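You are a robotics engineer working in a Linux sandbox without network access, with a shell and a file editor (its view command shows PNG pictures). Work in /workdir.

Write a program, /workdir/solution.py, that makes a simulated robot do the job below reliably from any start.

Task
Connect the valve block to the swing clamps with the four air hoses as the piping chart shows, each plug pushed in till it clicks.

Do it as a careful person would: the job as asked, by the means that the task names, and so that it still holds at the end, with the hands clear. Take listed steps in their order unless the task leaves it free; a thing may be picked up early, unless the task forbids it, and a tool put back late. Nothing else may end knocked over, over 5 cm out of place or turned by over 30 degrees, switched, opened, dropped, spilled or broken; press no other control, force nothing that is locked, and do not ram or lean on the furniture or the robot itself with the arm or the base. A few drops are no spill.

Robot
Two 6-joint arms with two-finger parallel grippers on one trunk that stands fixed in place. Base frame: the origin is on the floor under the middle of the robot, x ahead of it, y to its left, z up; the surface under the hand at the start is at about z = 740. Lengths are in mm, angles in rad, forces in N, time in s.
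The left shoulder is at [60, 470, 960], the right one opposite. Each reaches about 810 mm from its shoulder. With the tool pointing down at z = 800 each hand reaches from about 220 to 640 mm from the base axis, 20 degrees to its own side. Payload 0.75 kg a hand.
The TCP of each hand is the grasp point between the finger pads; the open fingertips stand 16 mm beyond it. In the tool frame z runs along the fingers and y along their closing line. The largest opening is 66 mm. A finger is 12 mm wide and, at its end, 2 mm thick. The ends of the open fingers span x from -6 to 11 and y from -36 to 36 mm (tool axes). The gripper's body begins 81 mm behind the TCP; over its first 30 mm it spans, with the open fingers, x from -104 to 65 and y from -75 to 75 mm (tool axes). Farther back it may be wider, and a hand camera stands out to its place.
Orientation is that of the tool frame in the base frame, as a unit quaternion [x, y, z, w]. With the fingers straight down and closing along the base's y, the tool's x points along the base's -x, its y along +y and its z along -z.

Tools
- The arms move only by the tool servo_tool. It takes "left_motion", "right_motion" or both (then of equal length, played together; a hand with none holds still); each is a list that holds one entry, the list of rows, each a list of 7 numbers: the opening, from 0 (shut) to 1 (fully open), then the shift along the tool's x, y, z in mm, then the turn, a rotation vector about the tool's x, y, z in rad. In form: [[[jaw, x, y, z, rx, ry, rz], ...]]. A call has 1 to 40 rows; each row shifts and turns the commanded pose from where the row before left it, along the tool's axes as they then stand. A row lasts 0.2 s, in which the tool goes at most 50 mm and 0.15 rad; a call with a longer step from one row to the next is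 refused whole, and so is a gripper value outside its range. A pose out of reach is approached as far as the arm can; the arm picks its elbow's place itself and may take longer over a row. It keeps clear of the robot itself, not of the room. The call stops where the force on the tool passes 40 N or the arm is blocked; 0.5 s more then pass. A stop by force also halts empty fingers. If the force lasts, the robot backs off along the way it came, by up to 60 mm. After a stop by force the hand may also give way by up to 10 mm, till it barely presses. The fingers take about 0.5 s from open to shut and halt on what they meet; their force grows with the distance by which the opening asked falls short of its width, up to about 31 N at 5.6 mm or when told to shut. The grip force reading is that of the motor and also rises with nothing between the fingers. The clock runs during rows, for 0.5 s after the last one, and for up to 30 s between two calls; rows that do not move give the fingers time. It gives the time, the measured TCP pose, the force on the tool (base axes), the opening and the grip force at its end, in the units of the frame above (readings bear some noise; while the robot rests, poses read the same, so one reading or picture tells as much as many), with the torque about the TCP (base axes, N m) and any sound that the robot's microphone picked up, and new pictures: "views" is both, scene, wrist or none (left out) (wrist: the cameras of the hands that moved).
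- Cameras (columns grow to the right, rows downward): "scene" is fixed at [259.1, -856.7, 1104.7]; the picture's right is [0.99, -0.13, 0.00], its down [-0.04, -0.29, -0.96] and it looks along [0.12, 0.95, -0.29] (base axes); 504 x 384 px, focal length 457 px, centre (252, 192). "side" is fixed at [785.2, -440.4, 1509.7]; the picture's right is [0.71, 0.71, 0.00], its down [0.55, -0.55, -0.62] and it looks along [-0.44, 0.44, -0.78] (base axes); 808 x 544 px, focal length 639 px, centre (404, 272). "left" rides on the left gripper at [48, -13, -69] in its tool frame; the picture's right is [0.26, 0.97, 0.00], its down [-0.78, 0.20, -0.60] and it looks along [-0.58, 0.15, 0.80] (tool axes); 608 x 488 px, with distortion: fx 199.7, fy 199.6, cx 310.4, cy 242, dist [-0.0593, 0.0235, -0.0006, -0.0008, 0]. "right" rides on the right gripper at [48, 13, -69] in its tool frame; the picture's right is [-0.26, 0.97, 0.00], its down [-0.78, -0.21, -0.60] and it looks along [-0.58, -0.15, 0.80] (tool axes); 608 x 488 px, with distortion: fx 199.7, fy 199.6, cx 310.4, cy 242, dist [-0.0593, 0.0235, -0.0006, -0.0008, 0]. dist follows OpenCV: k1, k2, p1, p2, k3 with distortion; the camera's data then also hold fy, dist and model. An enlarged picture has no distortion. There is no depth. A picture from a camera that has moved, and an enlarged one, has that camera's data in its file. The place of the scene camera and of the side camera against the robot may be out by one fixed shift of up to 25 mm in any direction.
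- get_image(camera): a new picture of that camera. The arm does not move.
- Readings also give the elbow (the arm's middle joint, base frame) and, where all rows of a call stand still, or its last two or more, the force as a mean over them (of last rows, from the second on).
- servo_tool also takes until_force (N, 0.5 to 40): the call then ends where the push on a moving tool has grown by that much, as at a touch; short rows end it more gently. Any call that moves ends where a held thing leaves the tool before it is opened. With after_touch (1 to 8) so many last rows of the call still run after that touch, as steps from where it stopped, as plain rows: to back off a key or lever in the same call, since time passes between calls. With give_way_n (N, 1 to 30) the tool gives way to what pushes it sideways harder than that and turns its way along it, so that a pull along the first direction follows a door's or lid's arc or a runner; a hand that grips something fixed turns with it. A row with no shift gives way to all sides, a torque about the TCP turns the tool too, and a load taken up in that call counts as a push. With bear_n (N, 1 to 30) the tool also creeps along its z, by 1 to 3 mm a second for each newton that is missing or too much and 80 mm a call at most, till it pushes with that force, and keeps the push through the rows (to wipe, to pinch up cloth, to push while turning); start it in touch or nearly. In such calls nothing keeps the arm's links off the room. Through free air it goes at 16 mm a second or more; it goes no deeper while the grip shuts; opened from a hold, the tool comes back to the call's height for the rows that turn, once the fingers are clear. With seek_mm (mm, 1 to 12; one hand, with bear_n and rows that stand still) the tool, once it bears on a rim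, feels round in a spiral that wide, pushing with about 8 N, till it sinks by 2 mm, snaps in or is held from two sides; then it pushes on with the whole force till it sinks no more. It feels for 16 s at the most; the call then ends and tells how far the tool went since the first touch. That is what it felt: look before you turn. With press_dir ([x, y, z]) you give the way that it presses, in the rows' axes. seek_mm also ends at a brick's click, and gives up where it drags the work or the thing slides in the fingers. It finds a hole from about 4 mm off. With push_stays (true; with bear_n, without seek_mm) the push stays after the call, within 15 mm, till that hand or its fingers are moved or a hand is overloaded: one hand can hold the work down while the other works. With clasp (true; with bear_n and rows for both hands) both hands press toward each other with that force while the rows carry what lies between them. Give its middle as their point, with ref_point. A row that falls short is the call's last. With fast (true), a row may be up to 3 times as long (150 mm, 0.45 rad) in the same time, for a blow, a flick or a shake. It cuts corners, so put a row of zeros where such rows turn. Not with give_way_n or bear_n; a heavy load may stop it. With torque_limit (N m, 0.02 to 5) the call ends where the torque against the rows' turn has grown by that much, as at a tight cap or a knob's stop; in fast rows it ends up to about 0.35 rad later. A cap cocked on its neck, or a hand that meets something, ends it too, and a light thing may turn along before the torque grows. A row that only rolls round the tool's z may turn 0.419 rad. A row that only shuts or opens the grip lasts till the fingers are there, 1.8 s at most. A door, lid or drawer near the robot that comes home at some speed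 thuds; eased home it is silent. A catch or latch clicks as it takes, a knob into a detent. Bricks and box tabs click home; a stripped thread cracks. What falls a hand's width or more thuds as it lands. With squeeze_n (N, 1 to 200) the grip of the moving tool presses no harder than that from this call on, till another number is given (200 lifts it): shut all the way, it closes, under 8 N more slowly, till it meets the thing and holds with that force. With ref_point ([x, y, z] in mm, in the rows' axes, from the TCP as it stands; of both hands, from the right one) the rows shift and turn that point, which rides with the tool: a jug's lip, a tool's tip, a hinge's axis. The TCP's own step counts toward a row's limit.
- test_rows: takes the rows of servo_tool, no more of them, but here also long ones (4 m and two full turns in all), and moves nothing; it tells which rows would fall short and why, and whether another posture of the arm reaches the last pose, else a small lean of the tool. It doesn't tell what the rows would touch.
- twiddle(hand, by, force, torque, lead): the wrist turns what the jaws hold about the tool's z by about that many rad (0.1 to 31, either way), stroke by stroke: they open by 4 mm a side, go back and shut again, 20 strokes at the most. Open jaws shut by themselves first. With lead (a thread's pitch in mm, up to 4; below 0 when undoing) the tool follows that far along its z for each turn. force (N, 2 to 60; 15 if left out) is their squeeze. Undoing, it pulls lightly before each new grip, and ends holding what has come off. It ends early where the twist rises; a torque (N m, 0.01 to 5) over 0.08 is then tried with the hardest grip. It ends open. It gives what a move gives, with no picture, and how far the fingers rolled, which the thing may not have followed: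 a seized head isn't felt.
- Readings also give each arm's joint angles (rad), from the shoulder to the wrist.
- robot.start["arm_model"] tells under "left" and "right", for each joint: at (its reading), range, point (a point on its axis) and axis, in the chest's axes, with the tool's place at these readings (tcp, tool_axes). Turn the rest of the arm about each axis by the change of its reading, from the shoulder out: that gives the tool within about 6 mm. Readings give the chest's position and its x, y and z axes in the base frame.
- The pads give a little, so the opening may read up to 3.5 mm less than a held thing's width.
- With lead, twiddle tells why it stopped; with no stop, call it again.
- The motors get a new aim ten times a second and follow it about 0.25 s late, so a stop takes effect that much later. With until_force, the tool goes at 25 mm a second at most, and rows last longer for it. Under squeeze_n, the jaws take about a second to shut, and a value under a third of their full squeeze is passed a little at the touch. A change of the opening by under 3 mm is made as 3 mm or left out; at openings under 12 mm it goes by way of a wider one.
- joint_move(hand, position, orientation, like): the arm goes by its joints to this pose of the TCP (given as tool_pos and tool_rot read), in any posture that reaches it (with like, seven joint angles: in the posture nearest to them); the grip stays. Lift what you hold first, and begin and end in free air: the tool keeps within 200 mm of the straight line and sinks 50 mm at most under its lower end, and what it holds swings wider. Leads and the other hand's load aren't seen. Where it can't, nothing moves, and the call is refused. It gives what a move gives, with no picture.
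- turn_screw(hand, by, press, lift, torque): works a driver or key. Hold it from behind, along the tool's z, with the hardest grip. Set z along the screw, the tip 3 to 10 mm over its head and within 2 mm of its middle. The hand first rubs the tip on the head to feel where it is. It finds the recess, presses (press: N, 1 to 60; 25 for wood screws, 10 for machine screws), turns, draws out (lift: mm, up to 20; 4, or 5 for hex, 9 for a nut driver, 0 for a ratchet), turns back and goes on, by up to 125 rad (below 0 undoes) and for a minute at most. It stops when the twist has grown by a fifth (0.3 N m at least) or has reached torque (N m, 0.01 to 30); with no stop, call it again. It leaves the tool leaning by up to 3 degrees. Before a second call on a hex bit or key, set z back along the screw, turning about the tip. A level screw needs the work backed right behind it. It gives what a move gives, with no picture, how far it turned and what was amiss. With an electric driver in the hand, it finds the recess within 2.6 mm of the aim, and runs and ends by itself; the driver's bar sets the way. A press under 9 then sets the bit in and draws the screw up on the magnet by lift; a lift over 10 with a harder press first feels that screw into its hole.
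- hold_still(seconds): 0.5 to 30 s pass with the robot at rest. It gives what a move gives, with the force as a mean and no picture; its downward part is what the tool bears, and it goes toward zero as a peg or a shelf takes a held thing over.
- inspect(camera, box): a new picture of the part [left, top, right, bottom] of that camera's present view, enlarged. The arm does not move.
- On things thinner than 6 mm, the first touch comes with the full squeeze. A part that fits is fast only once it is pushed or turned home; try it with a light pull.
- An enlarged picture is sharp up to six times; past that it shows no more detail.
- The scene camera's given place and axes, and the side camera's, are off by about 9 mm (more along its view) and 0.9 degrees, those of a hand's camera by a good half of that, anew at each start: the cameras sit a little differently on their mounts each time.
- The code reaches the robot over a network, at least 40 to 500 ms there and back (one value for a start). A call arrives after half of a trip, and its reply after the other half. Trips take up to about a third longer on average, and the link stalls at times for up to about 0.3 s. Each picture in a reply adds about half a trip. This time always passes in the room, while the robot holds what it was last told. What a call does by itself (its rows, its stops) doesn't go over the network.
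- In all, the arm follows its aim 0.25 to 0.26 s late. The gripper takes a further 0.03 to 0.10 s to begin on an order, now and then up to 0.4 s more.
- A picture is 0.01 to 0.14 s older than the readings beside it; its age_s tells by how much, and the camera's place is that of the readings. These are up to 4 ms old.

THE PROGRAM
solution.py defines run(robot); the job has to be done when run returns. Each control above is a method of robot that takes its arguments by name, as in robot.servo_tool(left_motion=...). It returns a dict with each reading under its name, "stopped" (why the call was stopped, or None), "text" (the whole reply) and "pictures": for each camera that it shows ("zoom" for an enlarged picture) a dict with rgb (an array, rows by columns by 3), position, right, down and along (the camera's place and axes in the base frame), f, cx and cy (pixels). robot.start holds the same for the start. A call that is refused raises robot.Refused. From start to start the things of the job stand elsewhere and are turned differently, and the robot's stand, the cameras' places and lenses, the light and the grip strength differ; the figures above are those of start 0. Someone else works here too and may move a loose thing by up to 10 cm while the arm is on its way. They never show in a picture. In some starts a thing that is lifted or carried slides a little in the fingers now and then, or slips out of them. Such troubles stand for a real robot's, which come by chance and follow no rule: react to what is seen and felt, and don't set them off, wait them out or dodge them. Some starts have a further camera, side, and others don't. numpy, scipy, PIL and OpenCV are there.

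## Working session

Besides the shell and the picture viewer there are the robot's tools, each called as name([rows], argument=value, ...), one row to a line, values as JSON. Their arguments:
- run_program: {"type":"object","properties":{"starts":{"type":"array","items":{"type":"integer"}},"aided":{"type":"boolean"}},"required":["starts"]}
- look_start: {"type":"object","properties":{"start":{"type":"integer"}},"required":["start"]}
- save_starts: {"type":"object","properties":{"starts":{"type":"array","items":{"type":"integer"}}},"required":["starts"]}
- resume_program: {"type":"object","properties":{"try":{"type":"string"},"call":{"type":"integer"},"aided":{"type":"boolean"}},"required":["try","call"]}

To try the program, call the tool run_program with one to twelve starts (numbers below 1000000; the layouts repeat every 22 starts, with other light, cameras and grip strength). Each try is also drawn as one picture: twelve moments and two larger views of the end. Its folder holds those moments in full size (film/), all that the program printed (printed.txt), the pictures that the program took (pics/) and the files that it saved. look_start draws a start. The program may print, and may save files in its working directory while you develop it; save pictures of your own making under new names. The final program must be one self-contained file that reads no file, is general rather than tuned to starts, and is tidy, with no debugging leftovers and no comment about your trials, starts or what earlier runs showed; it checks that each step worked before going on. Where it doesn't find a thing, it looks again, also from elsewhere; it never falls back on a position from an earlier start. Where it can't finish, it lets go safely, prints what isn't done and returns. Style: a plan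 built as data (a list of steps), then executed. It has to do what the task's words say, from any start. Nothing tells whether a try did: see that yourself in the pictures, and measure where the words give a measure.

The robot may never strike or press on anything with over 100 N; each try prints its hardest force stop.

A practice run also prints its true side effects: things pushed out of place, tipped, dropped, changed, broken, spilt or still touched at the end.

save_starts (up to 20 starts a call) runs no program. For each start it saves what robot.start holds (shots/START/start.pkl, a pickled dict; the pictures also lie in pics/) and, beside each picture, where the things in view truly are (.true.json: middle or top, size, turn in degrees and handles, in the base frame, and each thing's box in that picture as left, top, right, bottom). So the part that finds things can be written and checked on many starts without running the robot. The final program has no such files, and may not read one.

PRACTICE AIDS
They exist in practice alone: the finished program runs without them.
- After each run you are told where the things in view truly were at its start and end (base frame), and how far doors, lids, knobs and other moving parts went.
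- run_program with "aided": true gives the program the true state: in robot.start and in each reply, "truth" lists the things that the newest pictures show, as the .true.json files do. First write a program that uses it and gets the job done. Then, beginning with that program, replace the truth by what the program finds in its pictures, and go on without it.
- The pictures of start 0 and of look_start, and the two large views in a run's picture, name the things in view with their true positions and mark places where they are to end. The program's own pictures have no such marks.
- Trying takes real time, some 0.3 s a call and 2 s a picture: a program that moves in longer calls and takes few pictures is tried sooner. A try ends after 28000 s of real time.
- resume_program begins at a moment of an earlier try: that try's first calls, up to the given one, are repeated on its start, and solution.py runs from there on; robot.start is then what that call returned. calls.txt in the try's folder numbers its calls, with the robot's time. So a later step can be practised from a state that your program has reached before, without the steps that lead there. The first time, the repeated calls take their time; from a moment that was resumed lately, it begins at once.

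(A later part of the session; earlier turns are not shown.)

View /workdir/v/a.png

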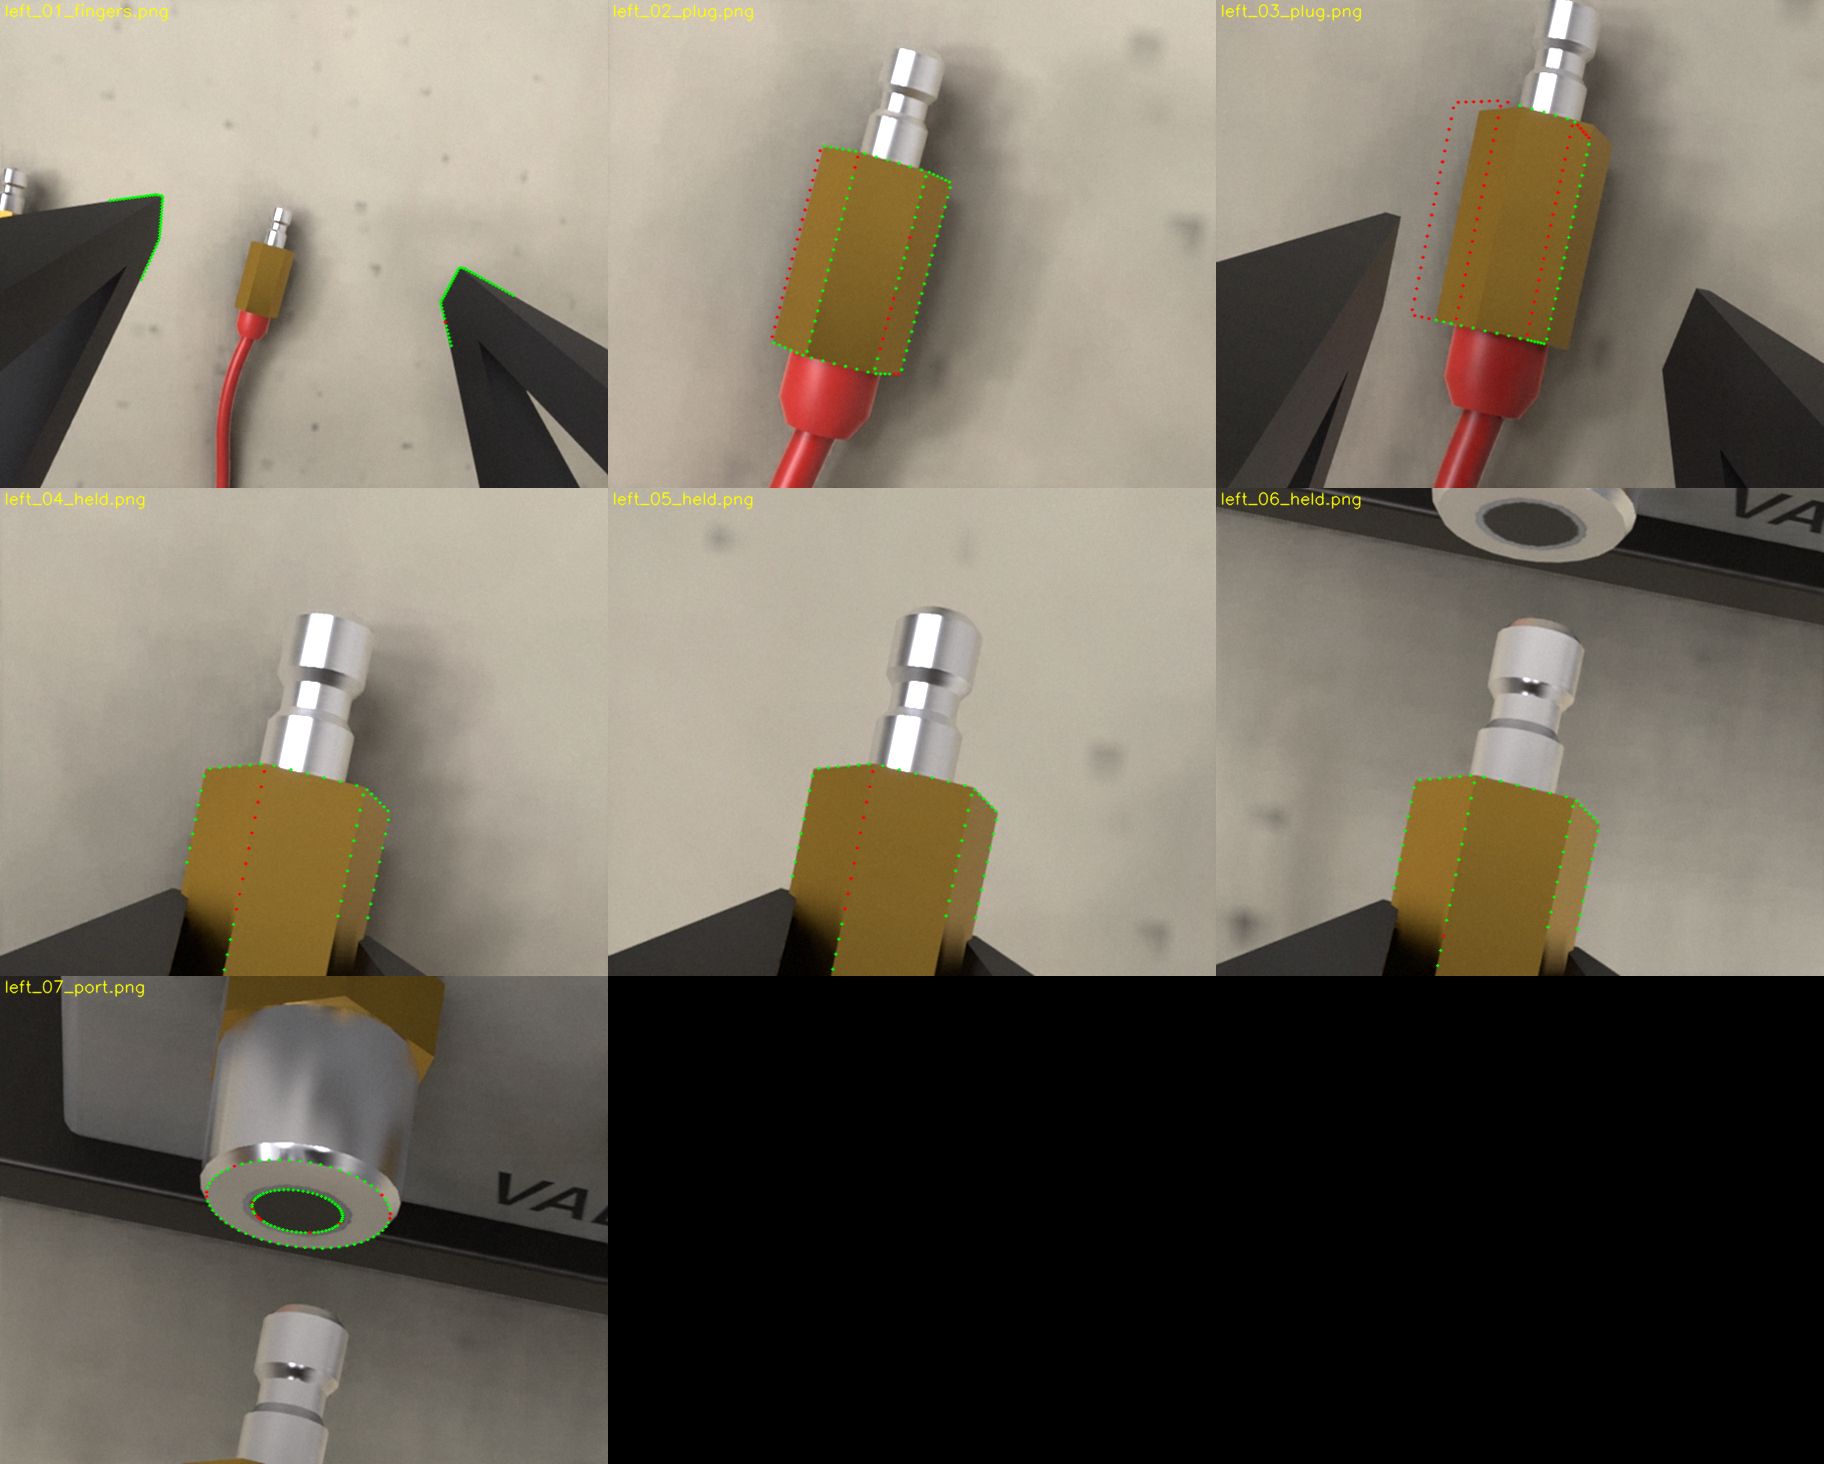

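```bash
cd /workdir; ls; ls dev runs; wc -l dev/*; cat dev/base.py dev/kin.py
```

```text
dev
pics
runs
shots
solution.py
start0
v
dev:
base.py
cam.py
e1.py
e2.py
e3.py
e4.py
hand.py
kin.py
last.sh
m1.py
m2.py
m3.py
m4.py
m5.py
m6.py
m7.py
mont.py
vis.py

runs:
002_start1
004_start0
005_start0
006_start0
007_start0
   39 dev/base.py
   25 dev/cam.py
   26 dev/e1.py
   15 dev/e2.py
   23 dev/e3.py
   22 dev/e4.py
   40 dev/hand.py
   22 dev/kin.py
    2 dev/last.sh
   20 dev/m1.py
   27 dev/m2.py
    8 dev/m3.py
   30 dev/m4.py
   23 dev/m5.py
   23 dev/m6.py
   13 dev/m7.py
   14 dev/mont.py
  141 dev/vis.py
  513 total
import numpy as np, cv2, pickle, os, time
from scipy.spatial.transform import Rotation as Rot
np.set_printoptions(precision=2,suppress=True,linewidth=160)
DOWN=np.diag([-1.,1,-1])
def Rz(a): return Rot.from_euler('z',a,degrees=True).as_matrix()
def Ry(a): return Rot.from_euler('y',a,degrees=True).as_matrix()
def Rx(a): return Rot.from_euler('x',a,degrees=True).as_matrix()
class Arm:
    def __init__(s,robot,side):
        s.r=robot; s.side=side; s.read(robot.start); s.cp=s.p.copy(); s.cR=s.R.copy(); s.jaw=1.0
    def read(s,d):
        s.d=d; s.p=np.array(d[s.side+'_tool_pos']); s.R=Rot.from_quat(d[s.side+'_tool_rot']).as_matrix()
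        s.f=np.array(d[s.side+'_ft_force']); s.w=d[s.side+'_grip_width']
    def rows(s,p,R,step=30,turn=0.12,n=None):
        rv=Rot.from_matrix(s.cR.T@R).as_rotvec(); dp=np.array(p)-s.cp
        n=n or int(max(1,np.ceil(np.linalg.norm(dp)/step),np.ceil(np.linalg.norm(rv)/turn)))
        out=[]; Rc=s.cR.copy()
        for i in range(n):
            out.append([s.jaw,*map(float,Rc.T@dp/n),*map(float,rv/n)]); Rc=Rc@Rot.from_rotvec(rv/n).as_matrix()
        s.cp=np.array(p,float); s.cR=R.copy()
        return out
    def go(s,p,R=None,jaw=None,step=30,wait=0,show=True,**k):
        if jaw is not None: s.jaw=jaw
        rows=s.rows(p,s.cR if R is None else R,step)+[[s.jaw,0,0,0,0,0,0]]*wait
        t0=time.time()
        d=s.r.servo_tool(**{s.side+'_motion':[rows]},**k); s.read(d)
        if show: print(s.side,'t',d['t'],'cmd',s.cp,'err',s.p-s.cp,'rot',np.degrees(Rot.from_matrix(s.R@s.cR.T).as_rotvec()),'f',s.f,'w',s.w,d['stopped'],'real %.1f'%(time.time()-t0))
        return d
LOG=[]
def keep(name,d):
    LOG.append((name,d))
def dump(name='log.pkl'):
    pickle.dump(LOG,open(name,'wb'))
def grasp_R(psi,theta,roll=0):
    a=np.array([1.,0,0]); u=np.array([0,0,1.]); t=np.radians(theta)
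    x=np.cos(t)*a+np.sin(t)*u; z=np.sin(t)*a-np.cos(t)*u
    return Rz(psi)@Rx(roll)@np.array([x,np.cross(z,x),z]).T
def zoom(robot,side,cx,cy,w,name='z'):
    z=robot.inspect(camera=side,box=[int(cx-w/2),int(cy-w*0.4),int(cx+w/2),int(cy+w*0.4)]); keep(name,z); return z
class Kin:
    J=[0,1,3,4,5,6]
    def __init__(s,start,side):
        m=start['arm_model'][side]; c=np.array(start['chest position'])
        s.q0=np.array(m['at'])[s.J]; s.pt=np.array(m['point'])[s.J]+[0,0,960]; s.ax=np.array(m['axis'])[s.J]
        s.ax/=np.linalg.norm(s.ax,axis=1)[:,None]
        s.p0=np.array(m['tcp'])+[0,0,960]; s.R0=Rot.from_matrix(np.array(m['tool_axes']).T).as_matrix(); s.rng=np.array(m['range'])[s.J]
    def fk(s,q,jac=False):
        R=np.eye(3); t=np.zeros(3); A=[];P=[]
        for a,p,d in zip(s.ax,s.pt,q-s.q0):
            A.append(R@a); P.append(R@p+t)
            r=Rot.from_rotvec(a*d).as_matrix(); t=t+R@(p-r@p); R=R@r
        p=R@s.p0+t; Rt=R@s.R0
        if jac: return p,Rt,np.array([np.r_[np.cross(a,p-c),a] for a,c in zip(A,P)]).T
        return p,Rt
    def ik(s,p,R,q):
        q=np.array(q,float)
        for i in range(30):
            pp,RR,J=s.fk(q,True); e=np.r_[p-pp,Rot.from_matrix(R@RR.T).as_rotvec()]
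            d=np.linalg.solve(J,e); d*=min(1,0.3/(np.abs(d).max()+1e-12)); q+=d
            if np.abs(d).max()<1e-7: break
        return q
```

```bash
cd /workdir; cat dev/vis.py dev/hand.py dev/e4.py
```

```text
def unit(v):
    v=np.asarray(v,float); return v/np.linalg.norm(v,axis=-1,keepdims=True)
def turn(rv): return Rot.from_rotvec(rv).as_matrix()
class View:
    def __init__(s,pic,R=None,p=None,white=None):
        s.rgb=pic['rgb']; s.f=np.array([pic['f'],pic.get('fy',pic['f'])]); s.c=np.array([pic['cx'],pic['cy']])-0.5
        s.dist=np.array(pic['dist'],float) if 'dist' in pic else None
        s.R=Rot.from_matrix(np.array([pic['right'],pic['down'],pic['along']]).T).as_matrix() if R is None else R
        s.p=np.array(pic['position'],float) if p is None else p
        s.img=cv2.GaussianBlur(s.rgb.astype(np.float32),(0,0),0.8)/np.float32(white if white is not None else [120,117,105])
    def project(s,P):
        q=(np.asarray(P,float)-s.p)@s.R; z=np.maximum(q[...,2],1e-3); x,y=q[...,0]/z,q[...,1]/z
        if s.dist is not None:
            k1,k2,p1,p2,k3=s.dist; r=np.minimum(x*x+y*y,9); g=1+r*(k1+r*(k2+r*k3))
            x,y=x*g+2*p1*x*y+p2*(r+2*x*x),y*g+p1*(r+2*y*y)+2*p2*x*y
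        return np.stack([x,y],-1)*s.f+s.c
    def rays(s,uv):
        n=(np.asarray(uv,float).reshape(-1,2)-s.c)/s.f
        if s.dist is not None: n=cv2.undistortPointsIter(n[:,None],np.eye(3),s.dist,None,None,(3,30,1e-9))[:,0]
        return unit(np.c_[n,np.ones(len(n))]@s.R.T)
    def inside(s,uv,m=0):
        h,w=s.rgb.shape[:2]; return (uv[...,0]>=m)&(uv[...,0]<=w-1-m)&(uv[...,1]>=m)&(uv[...,1]<=h-1-m)
def sample(img,uv,border=cv2.BORDER_REPLICATE):
    uv=np.clip(uv,-1e4,1e4).astype(np.float32); m=uv.reshape(len(uv),-1,2)
    return cv2.remap(img,m[...,0],m[...,1],cv2.INTER_LINEAR,borderMode=border).reshape(uv.shape[:-1]+img.shape[2:])
# an edge row: point(3), tangent(3), outward(3), colour step outward(3) (zeros: any), weight
def line(a,b,n,out=(0,0,0),step=(0,0,0),w=1):
    a=np.array(a,float);b=np.array(b,float); f=(np.arange(n)+.5)/n
    return np.c_[a+f[:,None]*(b-a),np.tile([*unit(b-a),*out,*step,w],(n,1))]
def arc(x,r,angles,step=(0,0,0),w=1,at=(0,0,0)):
    c,s=np.cos(angles),np.sin(angles); o=0*c
    return np.c_[o+x+at[0],r*c+at[1],r*s+at[2],o,-s,c,o,c,s,np.tile([*step,w],(len(c),1))]
def fit_pose(view,edges,R0,p0,sigma,reaches,start=None,hidden=None,half=3):
    sigma=np.asarray(sigma,float); x=np.zeros(6)
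    if start is not None: x=np.r_[R0.T@(start[1]-p0),Rot.from_matrix(R0.T@start[0]).as_rotvec()]
    pose=lambda y:(R0@turn(y[3:]),p0+R0@y[:3])
    for reach in reaches:
        R,p=pose(x); E=edges((view.p-p)@R); P=E[:,:3]@R.T+p
        uv=view.project(P); t=unit(view.project(P+0.1*E[:,3:6]@R.T)-uv); n=np.c_[-t[:,1],t[:,0]]
        n*=np.where(((view.project(P+0.1*E[:,6:9]@R.T)-uv)*n).sum(1)<0,-1,1)[:,None]
        off=np.arange(-reach-2,reach+3); al=np.arange(-half,half+1)
        prof=sample(view.img,uv[:,None,None]+off[None,:,None,None]*n[:,None,None]+al[None,None,:,None]*t[:,None,None]).mean(2)
        d=prof[:,2:]-prof[:,:-2]
        d=np.where(E[:,9:12].any(1)[:,None],np.einsum('ijk,ik->ij',d,E[:,9:12]),np.linalg.norm(d,axis=2)*10)
        k=1+np.argmax((d*np.exp(-0.5*(off[1:-1]/(1.2*reach))**2))[:,1:-1],1); i=np.arange(len(P))
        a,b,c=d[i,k-1],d[i,k],d[i,k+1]
        goal=uv+(off[1:-1][k]+np.clip(0.5*(a-c)/np.minimum(a-2*b+c,-1e-9),-.5,.5))[:,None]*n
        wt=E[:,12]*view.inside(uv,3)
        if hidden is not None: wt=wt*(sample(hidden,uv[None])[0]==0)
        clear=np.clip(b,0,1)*(b>=a)*(b>=c)
        def res(y):
            R,p=pose(y); return ((view.project(E[:,:3]@R.T+p)-goal)*n).sum(1)
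        for it in range(4):
            r=res(x); J=np.stack([(res(x+e*1e-2)-r)/1e-2 for e in np.diag(sigma)],1)
            scale=max(1.0,reach/2/(1+it*0.4)); w=wt*clear/(1+(r/scale)**2)**2/scale**2
            H=J.T@(J*w[:,None])+np.eye(6)
            x=x-sigma*np.linalg.solve(H,J.T@(w*r)+x/sigma)
    r=res(x); good=(np.abs(r)<1.5)*clear; R,p=pose(x)
    return R,p,dict(x=x,good=good,wt=wt,uv=view.project(E[:,:3]@R.T+p),r=r,sd=sigma*np.sqrt(np.diag(np.linalg.inv(H))),score=(good*wt).sum()/max(wt.sum(),1e-9),n=(good*wt).sum(),E=E)
def draw_fit(view,info,gain=1.6,k=1):
    im=cv2.resize(cv2.convertScaleAbs(view.rgb[...,::-1],alpha=gain),None,fx=k,fy=k,interpolation=cv2.INTER_CUBIC)
    for uv,g,w in zip(info['uv'],info['good'],info['wt']):
        if w>0 and np.abs(uv).max()<5000: cv2.circle(im,tuple(np.round((uv+.5)*k*16-8).astype(int)),16,(0,255,0) if g>.4 else (0,0,255),-1,cv2.LINE_AA,4)
    return im
HEX_R=8.08; HEX_L=24.0; NIP_L=14.0; NIP_R=3.6
FROM_BRASS=(-6,-4,10); BRIGHTER=(3,3,3)
def plug_edges(eye):
    """origin: front face of the hexagon, x toward the tip"""
    ang=np.arange(6)*np.pi/3; V=HEX_R*np.c_[0*ang,np.cos(ang),np.sin(ang)]; N=unit(V+np.roll(V,-1,0))
    seen=N@eye>7.0; back=np.array([-HEX_L,0,0]); E=[]
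    for k in range(6):
        if seen[k] and seen[k-1]: E.append(line(V[k]+back,V[k],20,w=0.5))
        elif seen[k] or seen[k-1]: E.append(line(V[k]+back,V[k],20,V[k],FROM_BRASS))
        if seen[k]:
            E.append(line(V[k],V[(k+1)%6],6)); E.append(line(V[k]+back,V[(k+1)%6]+back,6))
    return np.vstack(E)
def finger_points(w,sg,t=14):
    y=w/2; m=np.array([1,sg,1])
    A=np.array([7.2,y,16.]);B=np.array([-2.8,y,16.]);A2=np.array([7.2,y+1.3,16.])
    return [q*m for q in (A2+t*np.array([.24,.35,-1]),A2,A,B,B+t*np.array([-.15,0,-1]))]
def finger_edges(w):
    E=[]
    for sg in (-1,1):
        C,A2,A,B,D=finger_points(w,sg)
        E+=[line(C,A2,16,(1,0,0),BRIGHTER),line(A2,A,2,(1,0,0),BRIGHTER),line(A,B,14,(0,-sg,0),BRIGHTER),line(B,D,12,(0,-sg,0),BRIGHTER,.5)]
    return np.vstack(E)
def find_fingers(view,w):
    """view in the tool frame; returns the fingers' pose in it"""
    E=finger_edges(w); lum=np.minimum(view.img.mean(2),0.7)
    g=np.arange(-15,15.1,1.0); z=np.arange(-24,24.1,1.5)
    S=np.stack(np.meshgrid(g,g,z,indexing='ij'),-1).reshape(-1,3)@view.R.T; E2=E[::3]
    P=S[:,None]+E2[:,:3]
    sc=(sample(lum,view.project(P+E2[:,6:9]*1.0))-sample(lum,view.project(P-E2[:,6:9]*1.0))).mean(1)
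    s=S[np.argmax(sc)]; k=max(1,int(round(view.f[0]/200)))
    return fit_pose(view,lambda e:E,np.eye(3),np.array([0,0,0.]),[5,5,5,.015,.005,.015],[3*k,2*k,2*k,2+k//2],start=(np.eye(3),s),half=k)

COLOURS=('red','yellow','green','blue')
def ramp(x,a,b): return np.clip((x-a)/(b-a),0,1)
def paints(img):
    """soft masks: brass, then the hose colours"""
    h,s,v=cv2.split(cv2.cvtColor(img+np.float32(.03),cv2.COLOR_RGB2HSV)); on=ramp(s,.25,.42)*ramp(v,.15,.25)
    band=lambda a,b,c,d:ramp(h,a,b)*ramp(h,d,c)
    return np.dstack([band(18,26,43,48),ramp(np.abs(h-180),158,166),band(42,47,62,72),band(85,100,165,180),band(195,205,240,255)]).astype(np.float32)*on[...,None]
def grid(xs,ys): return np.stack(np.meshgrid(xs,ys,indexing='ij'),-1).reshape(-1,2)
def find_plugs(view,z,lo,hi,step=2.0):
    xs=np.arange(lo[0],hi[0],1.0); ys=np.arange(lo[1],hi[1],1.0)
    X,Y=np.meshgrid(xs,ys,indexing='ij'); M=paints(sample(view.img,view.project(np.stack([X,Y,0*X+z],-1)),cv2.BORDER_CONSTANT))
    warm=M[...,0]+0.5*M[...,2]; k=int(step)
    seeds=np.argwhere(cv2.blur(warm,(11,11))[::k,::k]>0.45)*k
    if not len(seeds): return []
    parts=[grid(np.arange(-10,10.1,2.5),[-5,-2,2,5]),grid(np.arange(-10,10.1,4),[-11,11]),grid([15,18],[-6,0,6]),grid([-15,-17,-19],[-2.5,0,2.5])]
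    best=np.full((len(seeds),3),-9.)
    for a in np.radians(np.arange(0,360,5)):
        R=np.array([[np.cos(a),-np.sin(a)],[np.sin(a),np.cos(a)]])
        body,flank,front,boot=[sample(M,(seeds[:,None]+q@R.T)[...,::-1],cv2.BORDER_CONSTANT).mean(1) for q in parts]
        sc=body[:,0]+.5*body[:,2]-.6*flank[:,0]-.5*front[:,0]+.7*boot[:,1:].max(1)-.3*boot[:,0]
        m=sc>best[:,0]; best[m]=np.c_[sc,0*sc+a,boot[:,1:].argmax(1)][m]
    out=[]
    for i in np.argsort(-best[:,0]):
        p=np.array([xs[seeds[i,0]],ys[seeds[i,1]],z])
        if best[i,0]>.6 and all(np.linalg.norm(p-o['p'])>14 for o in out): out.append(dict(p=p,psi=np.degrees(best[i,1]),colour=COLOURS[int(best[i,2])],score=best[i,0]))
    return out
def finger_mask(view,R,p,w):
    m=np.zeros(view.rgb.shape[:2],np.uint8)
    for sg in (-1,1):
        P=np.array(finger_points(w,sg,40)); P=np.vstack([P,P[0]+[-20,0,0]])
        cv2.fillConvexPoly(m,cv2.convexHull(np.clip(view.project(P@R.T+p),-5e3,5e3).astype(np.int32)),255)
    k=int(view.f[0]/100)*2+1
    return cv2.dilate(m,np.ones((k,k),np.uint8))
ALL=np.linspace(0,2*np.pi,60,endpoint=False)
def bore_edges(eye): return arc(-.4,4.0,ALL,BRIGHTER)
def port_edges(eye): return np.vstack([arc(-.4,4.0,ALL,BRIGHTER),arc(0,8.1,ALL)])
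def find_bores(view,R,p,dy,dz):
    """match dark discs in bright rings on the plane through p square to R's x"""
    s=.25; Y,Z=np.meshgrid(np.arange(-dy-8,dy+8,s),np.arange(-dz-8,dz+8,s))
    P=p+Y[...,None]*R[:,1]+Z[...,None]*R[:,2]; im=np.log(sample(view.img,view.project(P)).mean(2)+.05)
    a=np.arange(-30,31)*s; r=np.hypot(*np.meshgrid(a,a)); T=ramp(r,3.5,4.5).astype(np.float32)
    sc=cv2.matchTemplate(im,T,cv2.TM_CCOEFF_NORMED,mask=(r<7.4).astype(np.float32)); sc=np.nan_to_num(sc,posinf=0,neginf=0)
    out=[]
    for i,j in np.argwhere((sc==cv2.dilate(sc,np.ones((41,41))))&(sc>.5)): out.append((sc[i,j],P[i+30,j+30]))
    return sorted(out,key=lambda o:-o[0])
TIP=np.array([2.2,0,16.])
class Hand(Arm):
    def __init__(s,robot,side):
        Arm.__init__(s,robot,side); v=View(robot.start['pictures'][side]); s.full=v
        s.mR=s.R.T@v.R; s.mp=s.R.T@(v.p-s.p); s.white=np.median(v.rgb[60:160,150:450].reshape(-1,3),0); s.n=0
    def view(s,pic): return View(pic,s.R@s.mR,s.p+s.R@s.mp,s.white)
    def look(s):
        d=s.r.get_image(camera=s.side); return s.view(d['pictures'][s.side])
    def zoom(s,P,width):
        v=s.full; v.R=s.R@s.mR; v.p=s.p+s.R@s.mp; c=v.project(P); w=width/np.linalg.norm(P-v.p)*v.f[0]
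        w=max(w,101); box=np.clip([c[0]-w/2,c[1]-w*.4,c[0]+w/2,c[1]+w*.4],0,[608,488,608,488])
        d=s.r.inspect(camera=s.side,box=[int(b) for b in box]); v=s.view(d['pictures']['zoom']); keep('zoom',(d['pictures']['zoom'],v.R,v.p,s.white,s.d)); return v
    def save(s,name,v,info):
        s.n+=1; cv2.imwrite('%s_%02d_%s.png'%(s.side,s.n,name),draw_fit(v,info))
    def calibrate(s):
        v=s.zoom(s.p+s.R@TIP,125); v.R=s.mR; v.p=s.mp
        R,p,info=find_fingers(v,s.w); print('fingers',info['x'],info['score']); s.save('fingers',v,info)
        s.mR=R.T@s.mR; s.mp=R.T@(s.mp-p)
    def settle(s,p,R=None,tol=1.5,n=4,**k):
        for i in range(n):
            e=p-s.p
            if np.linalg.norm(e)<tol: break
            s.go(s.cp+e,R,**k)
def plug_fine(h,P,psi):
    v=h.zoom(P,70); c=find_plugs(v,P[2],P[:2]-40,P[:2]+40,1)[0]; R0=Rz(c['psi'])
    R,p,info=fit_pose(v,plug_edges,R0,c['p']+R0[:,0]*12,[5,5,10,.1,.1,.2],[12,8,6,4,3,3],hidden=finger_mask(v,h.R,h.p,h.w))
    print('plug',c,p,np.degrees(info['x'][3:]),info['score']); h.save('plug',v,info); return R,p
def plug_held(h,Rt,pt,name='held'):
    R0=h.R@Rt; p0=h.p+h.R@pt; v=h.zoom(p0+R0[:,0]*5,40); hid=finger_mask(v,h.R,h.p,h.w); best=None
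    for roll in (0,20,40):
        f=fit_pose(v,plug_edges,R0@Rx(roll),p0,[5,3,3,.3,.15,.1],[30,20,12,8,6,4,3,3],hidden=hid)
        if best is None or f[2]['n']>best[2]['n']: best=f
    R,p,info=best; Rt=h.R.T@R; pt=h.R.T@(p-h.p)
    print('held',pt,'axis',Rt[:,0],'theta %.1f'%np.degrees(np.arctan2(Rt[2,0],Rt[0,0])),'roll %.1f'%(np.degrees(np.arcsin(Rt[1,2]))),info['score'],info['n'],info['sd'][:3],np.degrees(info['sd'][3:])); h.save(name,v,info)
    return Rt,pt,v
def port_fine(h,P,R0=np.eye(3),v=None):
    v=v or h.zoom(P,50); b=find_bores(v,R0,P,18,22); print([(round(s,2),q) for s,q in b]); c=b[0][1]
    R,p,info=fit_pose(v,bore_edges,R0,c,[8,8,8,1e-4,.1,.1],[12,8,5,3,3])
    R,p,info=fit_pose(v,port_edges,R0,c,[8,8,8,1e-4,.1,.1],[5,3,3],start=(R,p))
    print('port',p,np.degrees(info['x'][3:]),info['score'],info['sd'][:3]); h.save('port',v,info); return R,p
def run(robot):
    L=Hand(robot,'left'); R=Hand(robot,'right')
    R.go([300,-400,1000],DOWN)
    L.go([380,240,950],grasp_R(90,15))
    L.go([458,240,820],grasp_R(90,30)); L.calibrate()
    L.go([458,240,795])
    Rp,pp=plug_fine(L,np.array([458,240,742.]),90)
    psi=np.degrees(np.arctan2(Rp[1,0],Rp[0,0])); G=grasp_R(psi,30); a=Rz(psi)[:,0]
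    tip=pp-a*15+[0,0,-3.5]; goal=tip-G@TIP
    L.go(goal+[0,0,22],G,jaw=.45); L.settle(goal+[0,0,22],n=2)
    Rp,pp=plug_fine(L,pp-a*12,psi)
    tip=pp-a*15+[0,0,-3.5]; goal=tip-G@TIP; print('goal',goal)
    L.go(L.cp+goal-L.p,step=8); L.settle(goal,n=2)
    L.zoom(pp,50)
    d=L.go(L.cp,jaw=0,wait=2); print(d['text'])
    Rt=L.R.T@Rp; pt=L.R.T@(pp-L.p); pt[1]=0; print('expected',pt)
    plug_held(L,Rt,pt)
    L.go(L.cp+[0,0,60]); Rt,pt,v=plug_held(L,Rt,pt)
    L.go([430,160,830],grasp_R(45,30)); L.go([440,96,790],grasp_R(0,30),views='both')
    Rt,pt,v=plug_held(L,Rt,pt)
    port_fine(L,np.array([493,96,776.]))
    dump()
```

View /workdir/start0/pics/000_side.png

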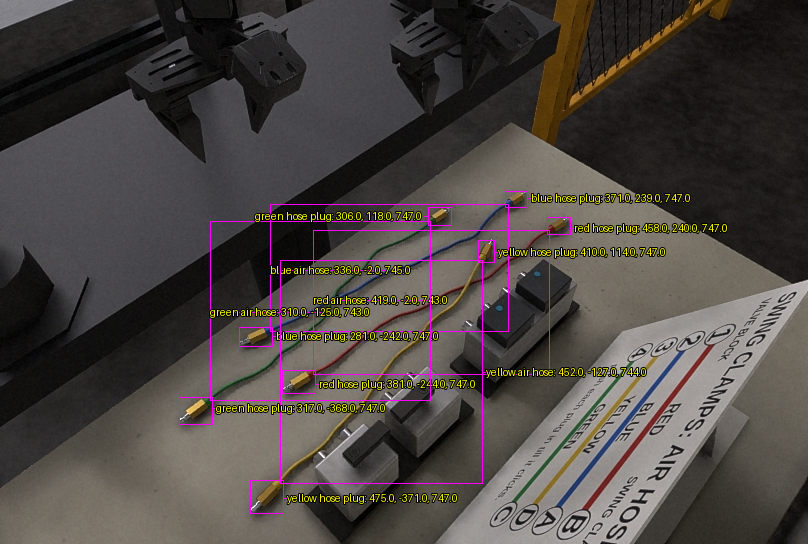

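```bash
cd /workdir; cat dev/last.sh; cat dev/mont.py; bash dev/last.sh; cat runs/007_start0/calls.txt; ls runs/007_start0 runs/007_start0/pics
```

```text
#!/bin/bash
cd /workdir; D=${1:-runs/$(ls runs | tail -1)}; echo $D; cat $D/printed.txt; python3 dev/mont.py v/a.png 3 608x488 $(ls -tr $D/*.png | grep -v film.png | sort | tail -12)
import cv2, numpy as np, sys
def mont(ims, cols, out, size=None, labels=None):
    ims=[cv2.imread(i) if isinstance(i,str) else i for i in ims]
    ims=[i if i is not None else np.zeros((10,10,3),np.uint8) for i in ims]
    ims=[cv2.cvtColor(i,cv2.COLOR_GRAY2BGR) if i.ndim==2 else i for i in ims]
    if size is None: size=(ims[0].shape[1],ims[0].shape[0])
    ims=[cv2.resize(i,size,interpolation=cv2.INTER_AREA if i.shape[1]>size[0] else cv2.INTER_CUBIC) for i in ims]
    if labels:
        for i,l in zip(ims,labels): cv2.putText(i,str(l),(4,16),0,0.55,(0,255,255),1,cv2.LINE_AA)
    while len(ims)%cols: ims.append(np.zeros_like(ims[0]))
    cv2.imwrite(out,np.vstack([np.hstack(ims[i:i+cols]) for i in range(0,len(ims),cols)]))
if __name__=='__main__':
    out=sys.argv[1]; cols=int(sys.argv[2]); w,h=map(int,sys.argv[3].split('x'))
    mont(sys.argv[4:],cols,out,(w,h),[s.split('/')[-1] for s in sys.argv[4:]])
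runs/007_start0
right t 2.2 cmd [ 300. -400. 1000.] err [0.6 1.8 0. ] rot [0.34 0.57 0.  ] f [5.1 1.7 1.6] w 66.0 None real 1.7
left t 5.6 cmd [380. 240. 950.] err [-1.2 -3.2 -2.4] rot [-0.38  0.27  0.44] f [ 5.7 -5.7 -0.3] w 66.0 None real 3.1
left t 7.4 cmd [458. 240. 820.] err [-0.7 -1.4 -1. ] rot [-0.9   0.43 -0.05] f [-6.7  5.5  1.2] w 66.0 None real 2.1
fingers [-2.59  2.21  4.01 -0.01  0.   -0.01] 0.993421052631579
left t 8.8 cmd [458. 240. 795.] err [ 0.7 -2.5  3.3] rot [-1.    0.38 -0.15] f [-3.3  1.9  2.2] w 66.0 None real 1.1
plug {'p': array([450., 236., 742.]), 'psi': np.float64(90.0), 'colour': 'red', 'score': np.float64(1.748910665512085)} [452.07 249.41 742.78] [ 2.23  2.11 -2.79] 0.6839475016264865
left t 9.8 cmd [450.88 224.53 774.04] err [-0.68 -2.43  0.96] rot [-0.23  0.44  0.18] f [-6.2  5.3  1.6] w 30.0 None real 0.9
left t 10.6 cmd [451.56 226.96 773.07] err [ 0.34 -5.66  1.03] rot [-0.49  0.08 -0.  ] f [-0.9  1.   2. ] w 30.0 None real 0.7
left t 11.4 cmd [450.53 230.19 773.01] err [ 0.37 -7.49 -1.41] rot [-0.49  0.12 -0.16] f [ 3.  -4.4  0. ] w 30.0 None real 0.7
plug {'p': array([448.5 , 239.42, 742.78]), 'psi': np.float64(90.0), 'colour': 'red', 'score': np.float64(1.7381236553192139)} [448.68 251.95 742.35] [ 5.39  0.91 -2.49] 0.3703005788071702
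goal [447.48 227.07 751.6 ]
left t 12.8 cmd [447.12 234.56 753.01] err [ 0.38 -7.36  5.09] rot [-0.91 -0.28 -0.19] f [ 0.9 -2.   2.3] w 30.0 None real 1.0
left t 13.6 cmd [447.1  234.43 746.51] err [-0.5  -5.93  5.69] rot [-0.75 -0.09 -0.3 ] f [-1.7  0.6  5.2] w 30.1 None real 0.8
left t 14.4 cmd [447.99 233.01 745.92] err [-1.29 -4.51  6.18] rot [-0.51 -0.06 -0.12] f [-8.   3.9  7.6] w 30.4 None real 0.8
left t 15.9 cmd [447.99 233.01 745.92] err [-1.79 -4.31  6.18] rot [-0.24  0.01 -0.1 ] f [-5.5  3.7  8.3] w 14.4 None real 1.6
t: 15.9
left_tool_pos: [446.2, 228.7, 752.1]
left_tool_rot: [0.7, 0.666, 0.186, -0.177]
left_ft_force: [-5.5, 3.7, 8.3]
left_mean force: [-5.91, 3.07, 8.08]
left_moment: [0.08, 0.2, 0.11]
left_grip_width: 14.4
left_grip_force: 30.9
left_joint angles: [0.728, 0.885, 0.0, 1.323, -0.412, 1.3, -0.709]
left_elbow: [261.1, 290.0, 1104.0]
right_tool_pos: [299.6, -398.8, 999.4]
right_tool_rot: [0.0, 1.0, 0.004, -0.005]
right_ft_force: [2.2, 2.2, 0.3]
right_mean force: [2.69, 1.6, 0.21]
right_moment: [-0.07, -0.01, -0.08]
right_grip_width: 66.0
right_grip_force: 0.0
right_joint angles: [0.281, -0.332, 0.0, 2.117, 0.01, 1.365, 0.278]
right_elbow: [19.8, -482.0, 1263.0]
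left joints allow a turn about the tool's z of: [2.269, -3.665]
chest position: [0.0, -0.1, 960.0]
chest axes: [[1.0, 0.0, 0.0001], [0.0, 1.0, 0.0], [-0.0001, 0.0, 1.0]]
expected [15.42  0.   20.06]
held [15.81  0.22 21.9 ] axis [ 0.85 -0.02  0.52] theta 31.4 roll 0.2 0.8741287916396441 38.89873122796416 [0.07 0.07 0.26] [0.31 0.48 0.24]
left t 17.1 cmd [447.99 233.01 805.92] err [-1.89 -2.81 -7.92] rot [-0.07  0.21 -0.22] f [ 6.8 -6.2 -3.2] w 14.4 None real 2.1
held [15.72  0.28 22.17] axis [ 0.85 -0.02  0.52] theta 31.4 roll 0.3 0.8851559395482252 40.274595249444246 [0.07 0.07 0.25] [0.31 0.48 0.24]
left t 19.3 cmd [430. 160. 830.] err [ 1.6  1.2 -6.5] rot [-0.02  0.41  0.88] f [ 5.7 -6.1 -2.8] w 14.4 None real 5.8
left t 21.3 cmd [440.  96. 790.] err [ 2.9 -0.9  8.3] rot [-1.07 -0.49  0.9 ] f [ 1.1 -1.5  1.2] w 14.4 None real 7.5
held [15.82  0.23 22.03] axis [ 0.85 -0.02  0.52] theta 31.4 roll 0.3 0.9668595797485775 43.50868108868599 [0.07 0.05 0.24] [0.25 0.48 0.23]
[(np.float32(0.93), array([493.  ,  97.75, 779.75])), (np.float32(0.6), array([493.  ,  85.75, 785.25])), (np.float32(0.6), array([493.  , 110.75, 779.  ]))]
port [492.06  98.05 782.78] [0.   1.88 5.22] 0.8863110348582268 [0.16 0.05 0.37]
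1 2.2 s servo_tool
2 5.6 s servo_tool
3 7.4 s servo_tool
4 7.5 s inspect
5 8.8 s servo_tool
6 8.8 s inspect
7 9.8 s servo_tool
8 10.6 s servo_tool
9 11.4 s servo_tool
10 11.5 s inspect
11 12.8 s servo_tool
12 13.6 s servo_tool
13 14.4 s servo_tool
14 14.4 s inspect
15 15.9 s servo_tool
16 16.0 s inspect
17 17.1 s servo_tool
18 17.2 s inspect
19 19.3 s servo_tool
20 21.3 s servo_tool
21 21.4 s inspect
22 21.7 s inspect
runs/007_start0:
calls.txt
film
film.png
left_01_fingers.png
left_02_plug.png
left_03_plug.png
left_04_held.png
left_05_held.png
left_06_held.png
left_07_port.png
log.pkl
pics
printed.txt
solution.py

runs/007_start0/pics:
000_left.json
000_left.png
000_right.json
000_right.png
000_scene.json
000_scene.png
000_side.json
000_side.png
005_zoom.json
005_zoom.png
007_zoom.json
007_zoom.png
012_zoom.json
012_zoom.png
016_zoom.json
016_zoom.png
018_zoom.json
018_zoom.png
021_zoom.json
021_zoom.png
023_left.json
023_left.png
023_scene.json
023_scene.png
024_zoom.json
024_zoom.png
025_zoom.json
025_zoom.png
```

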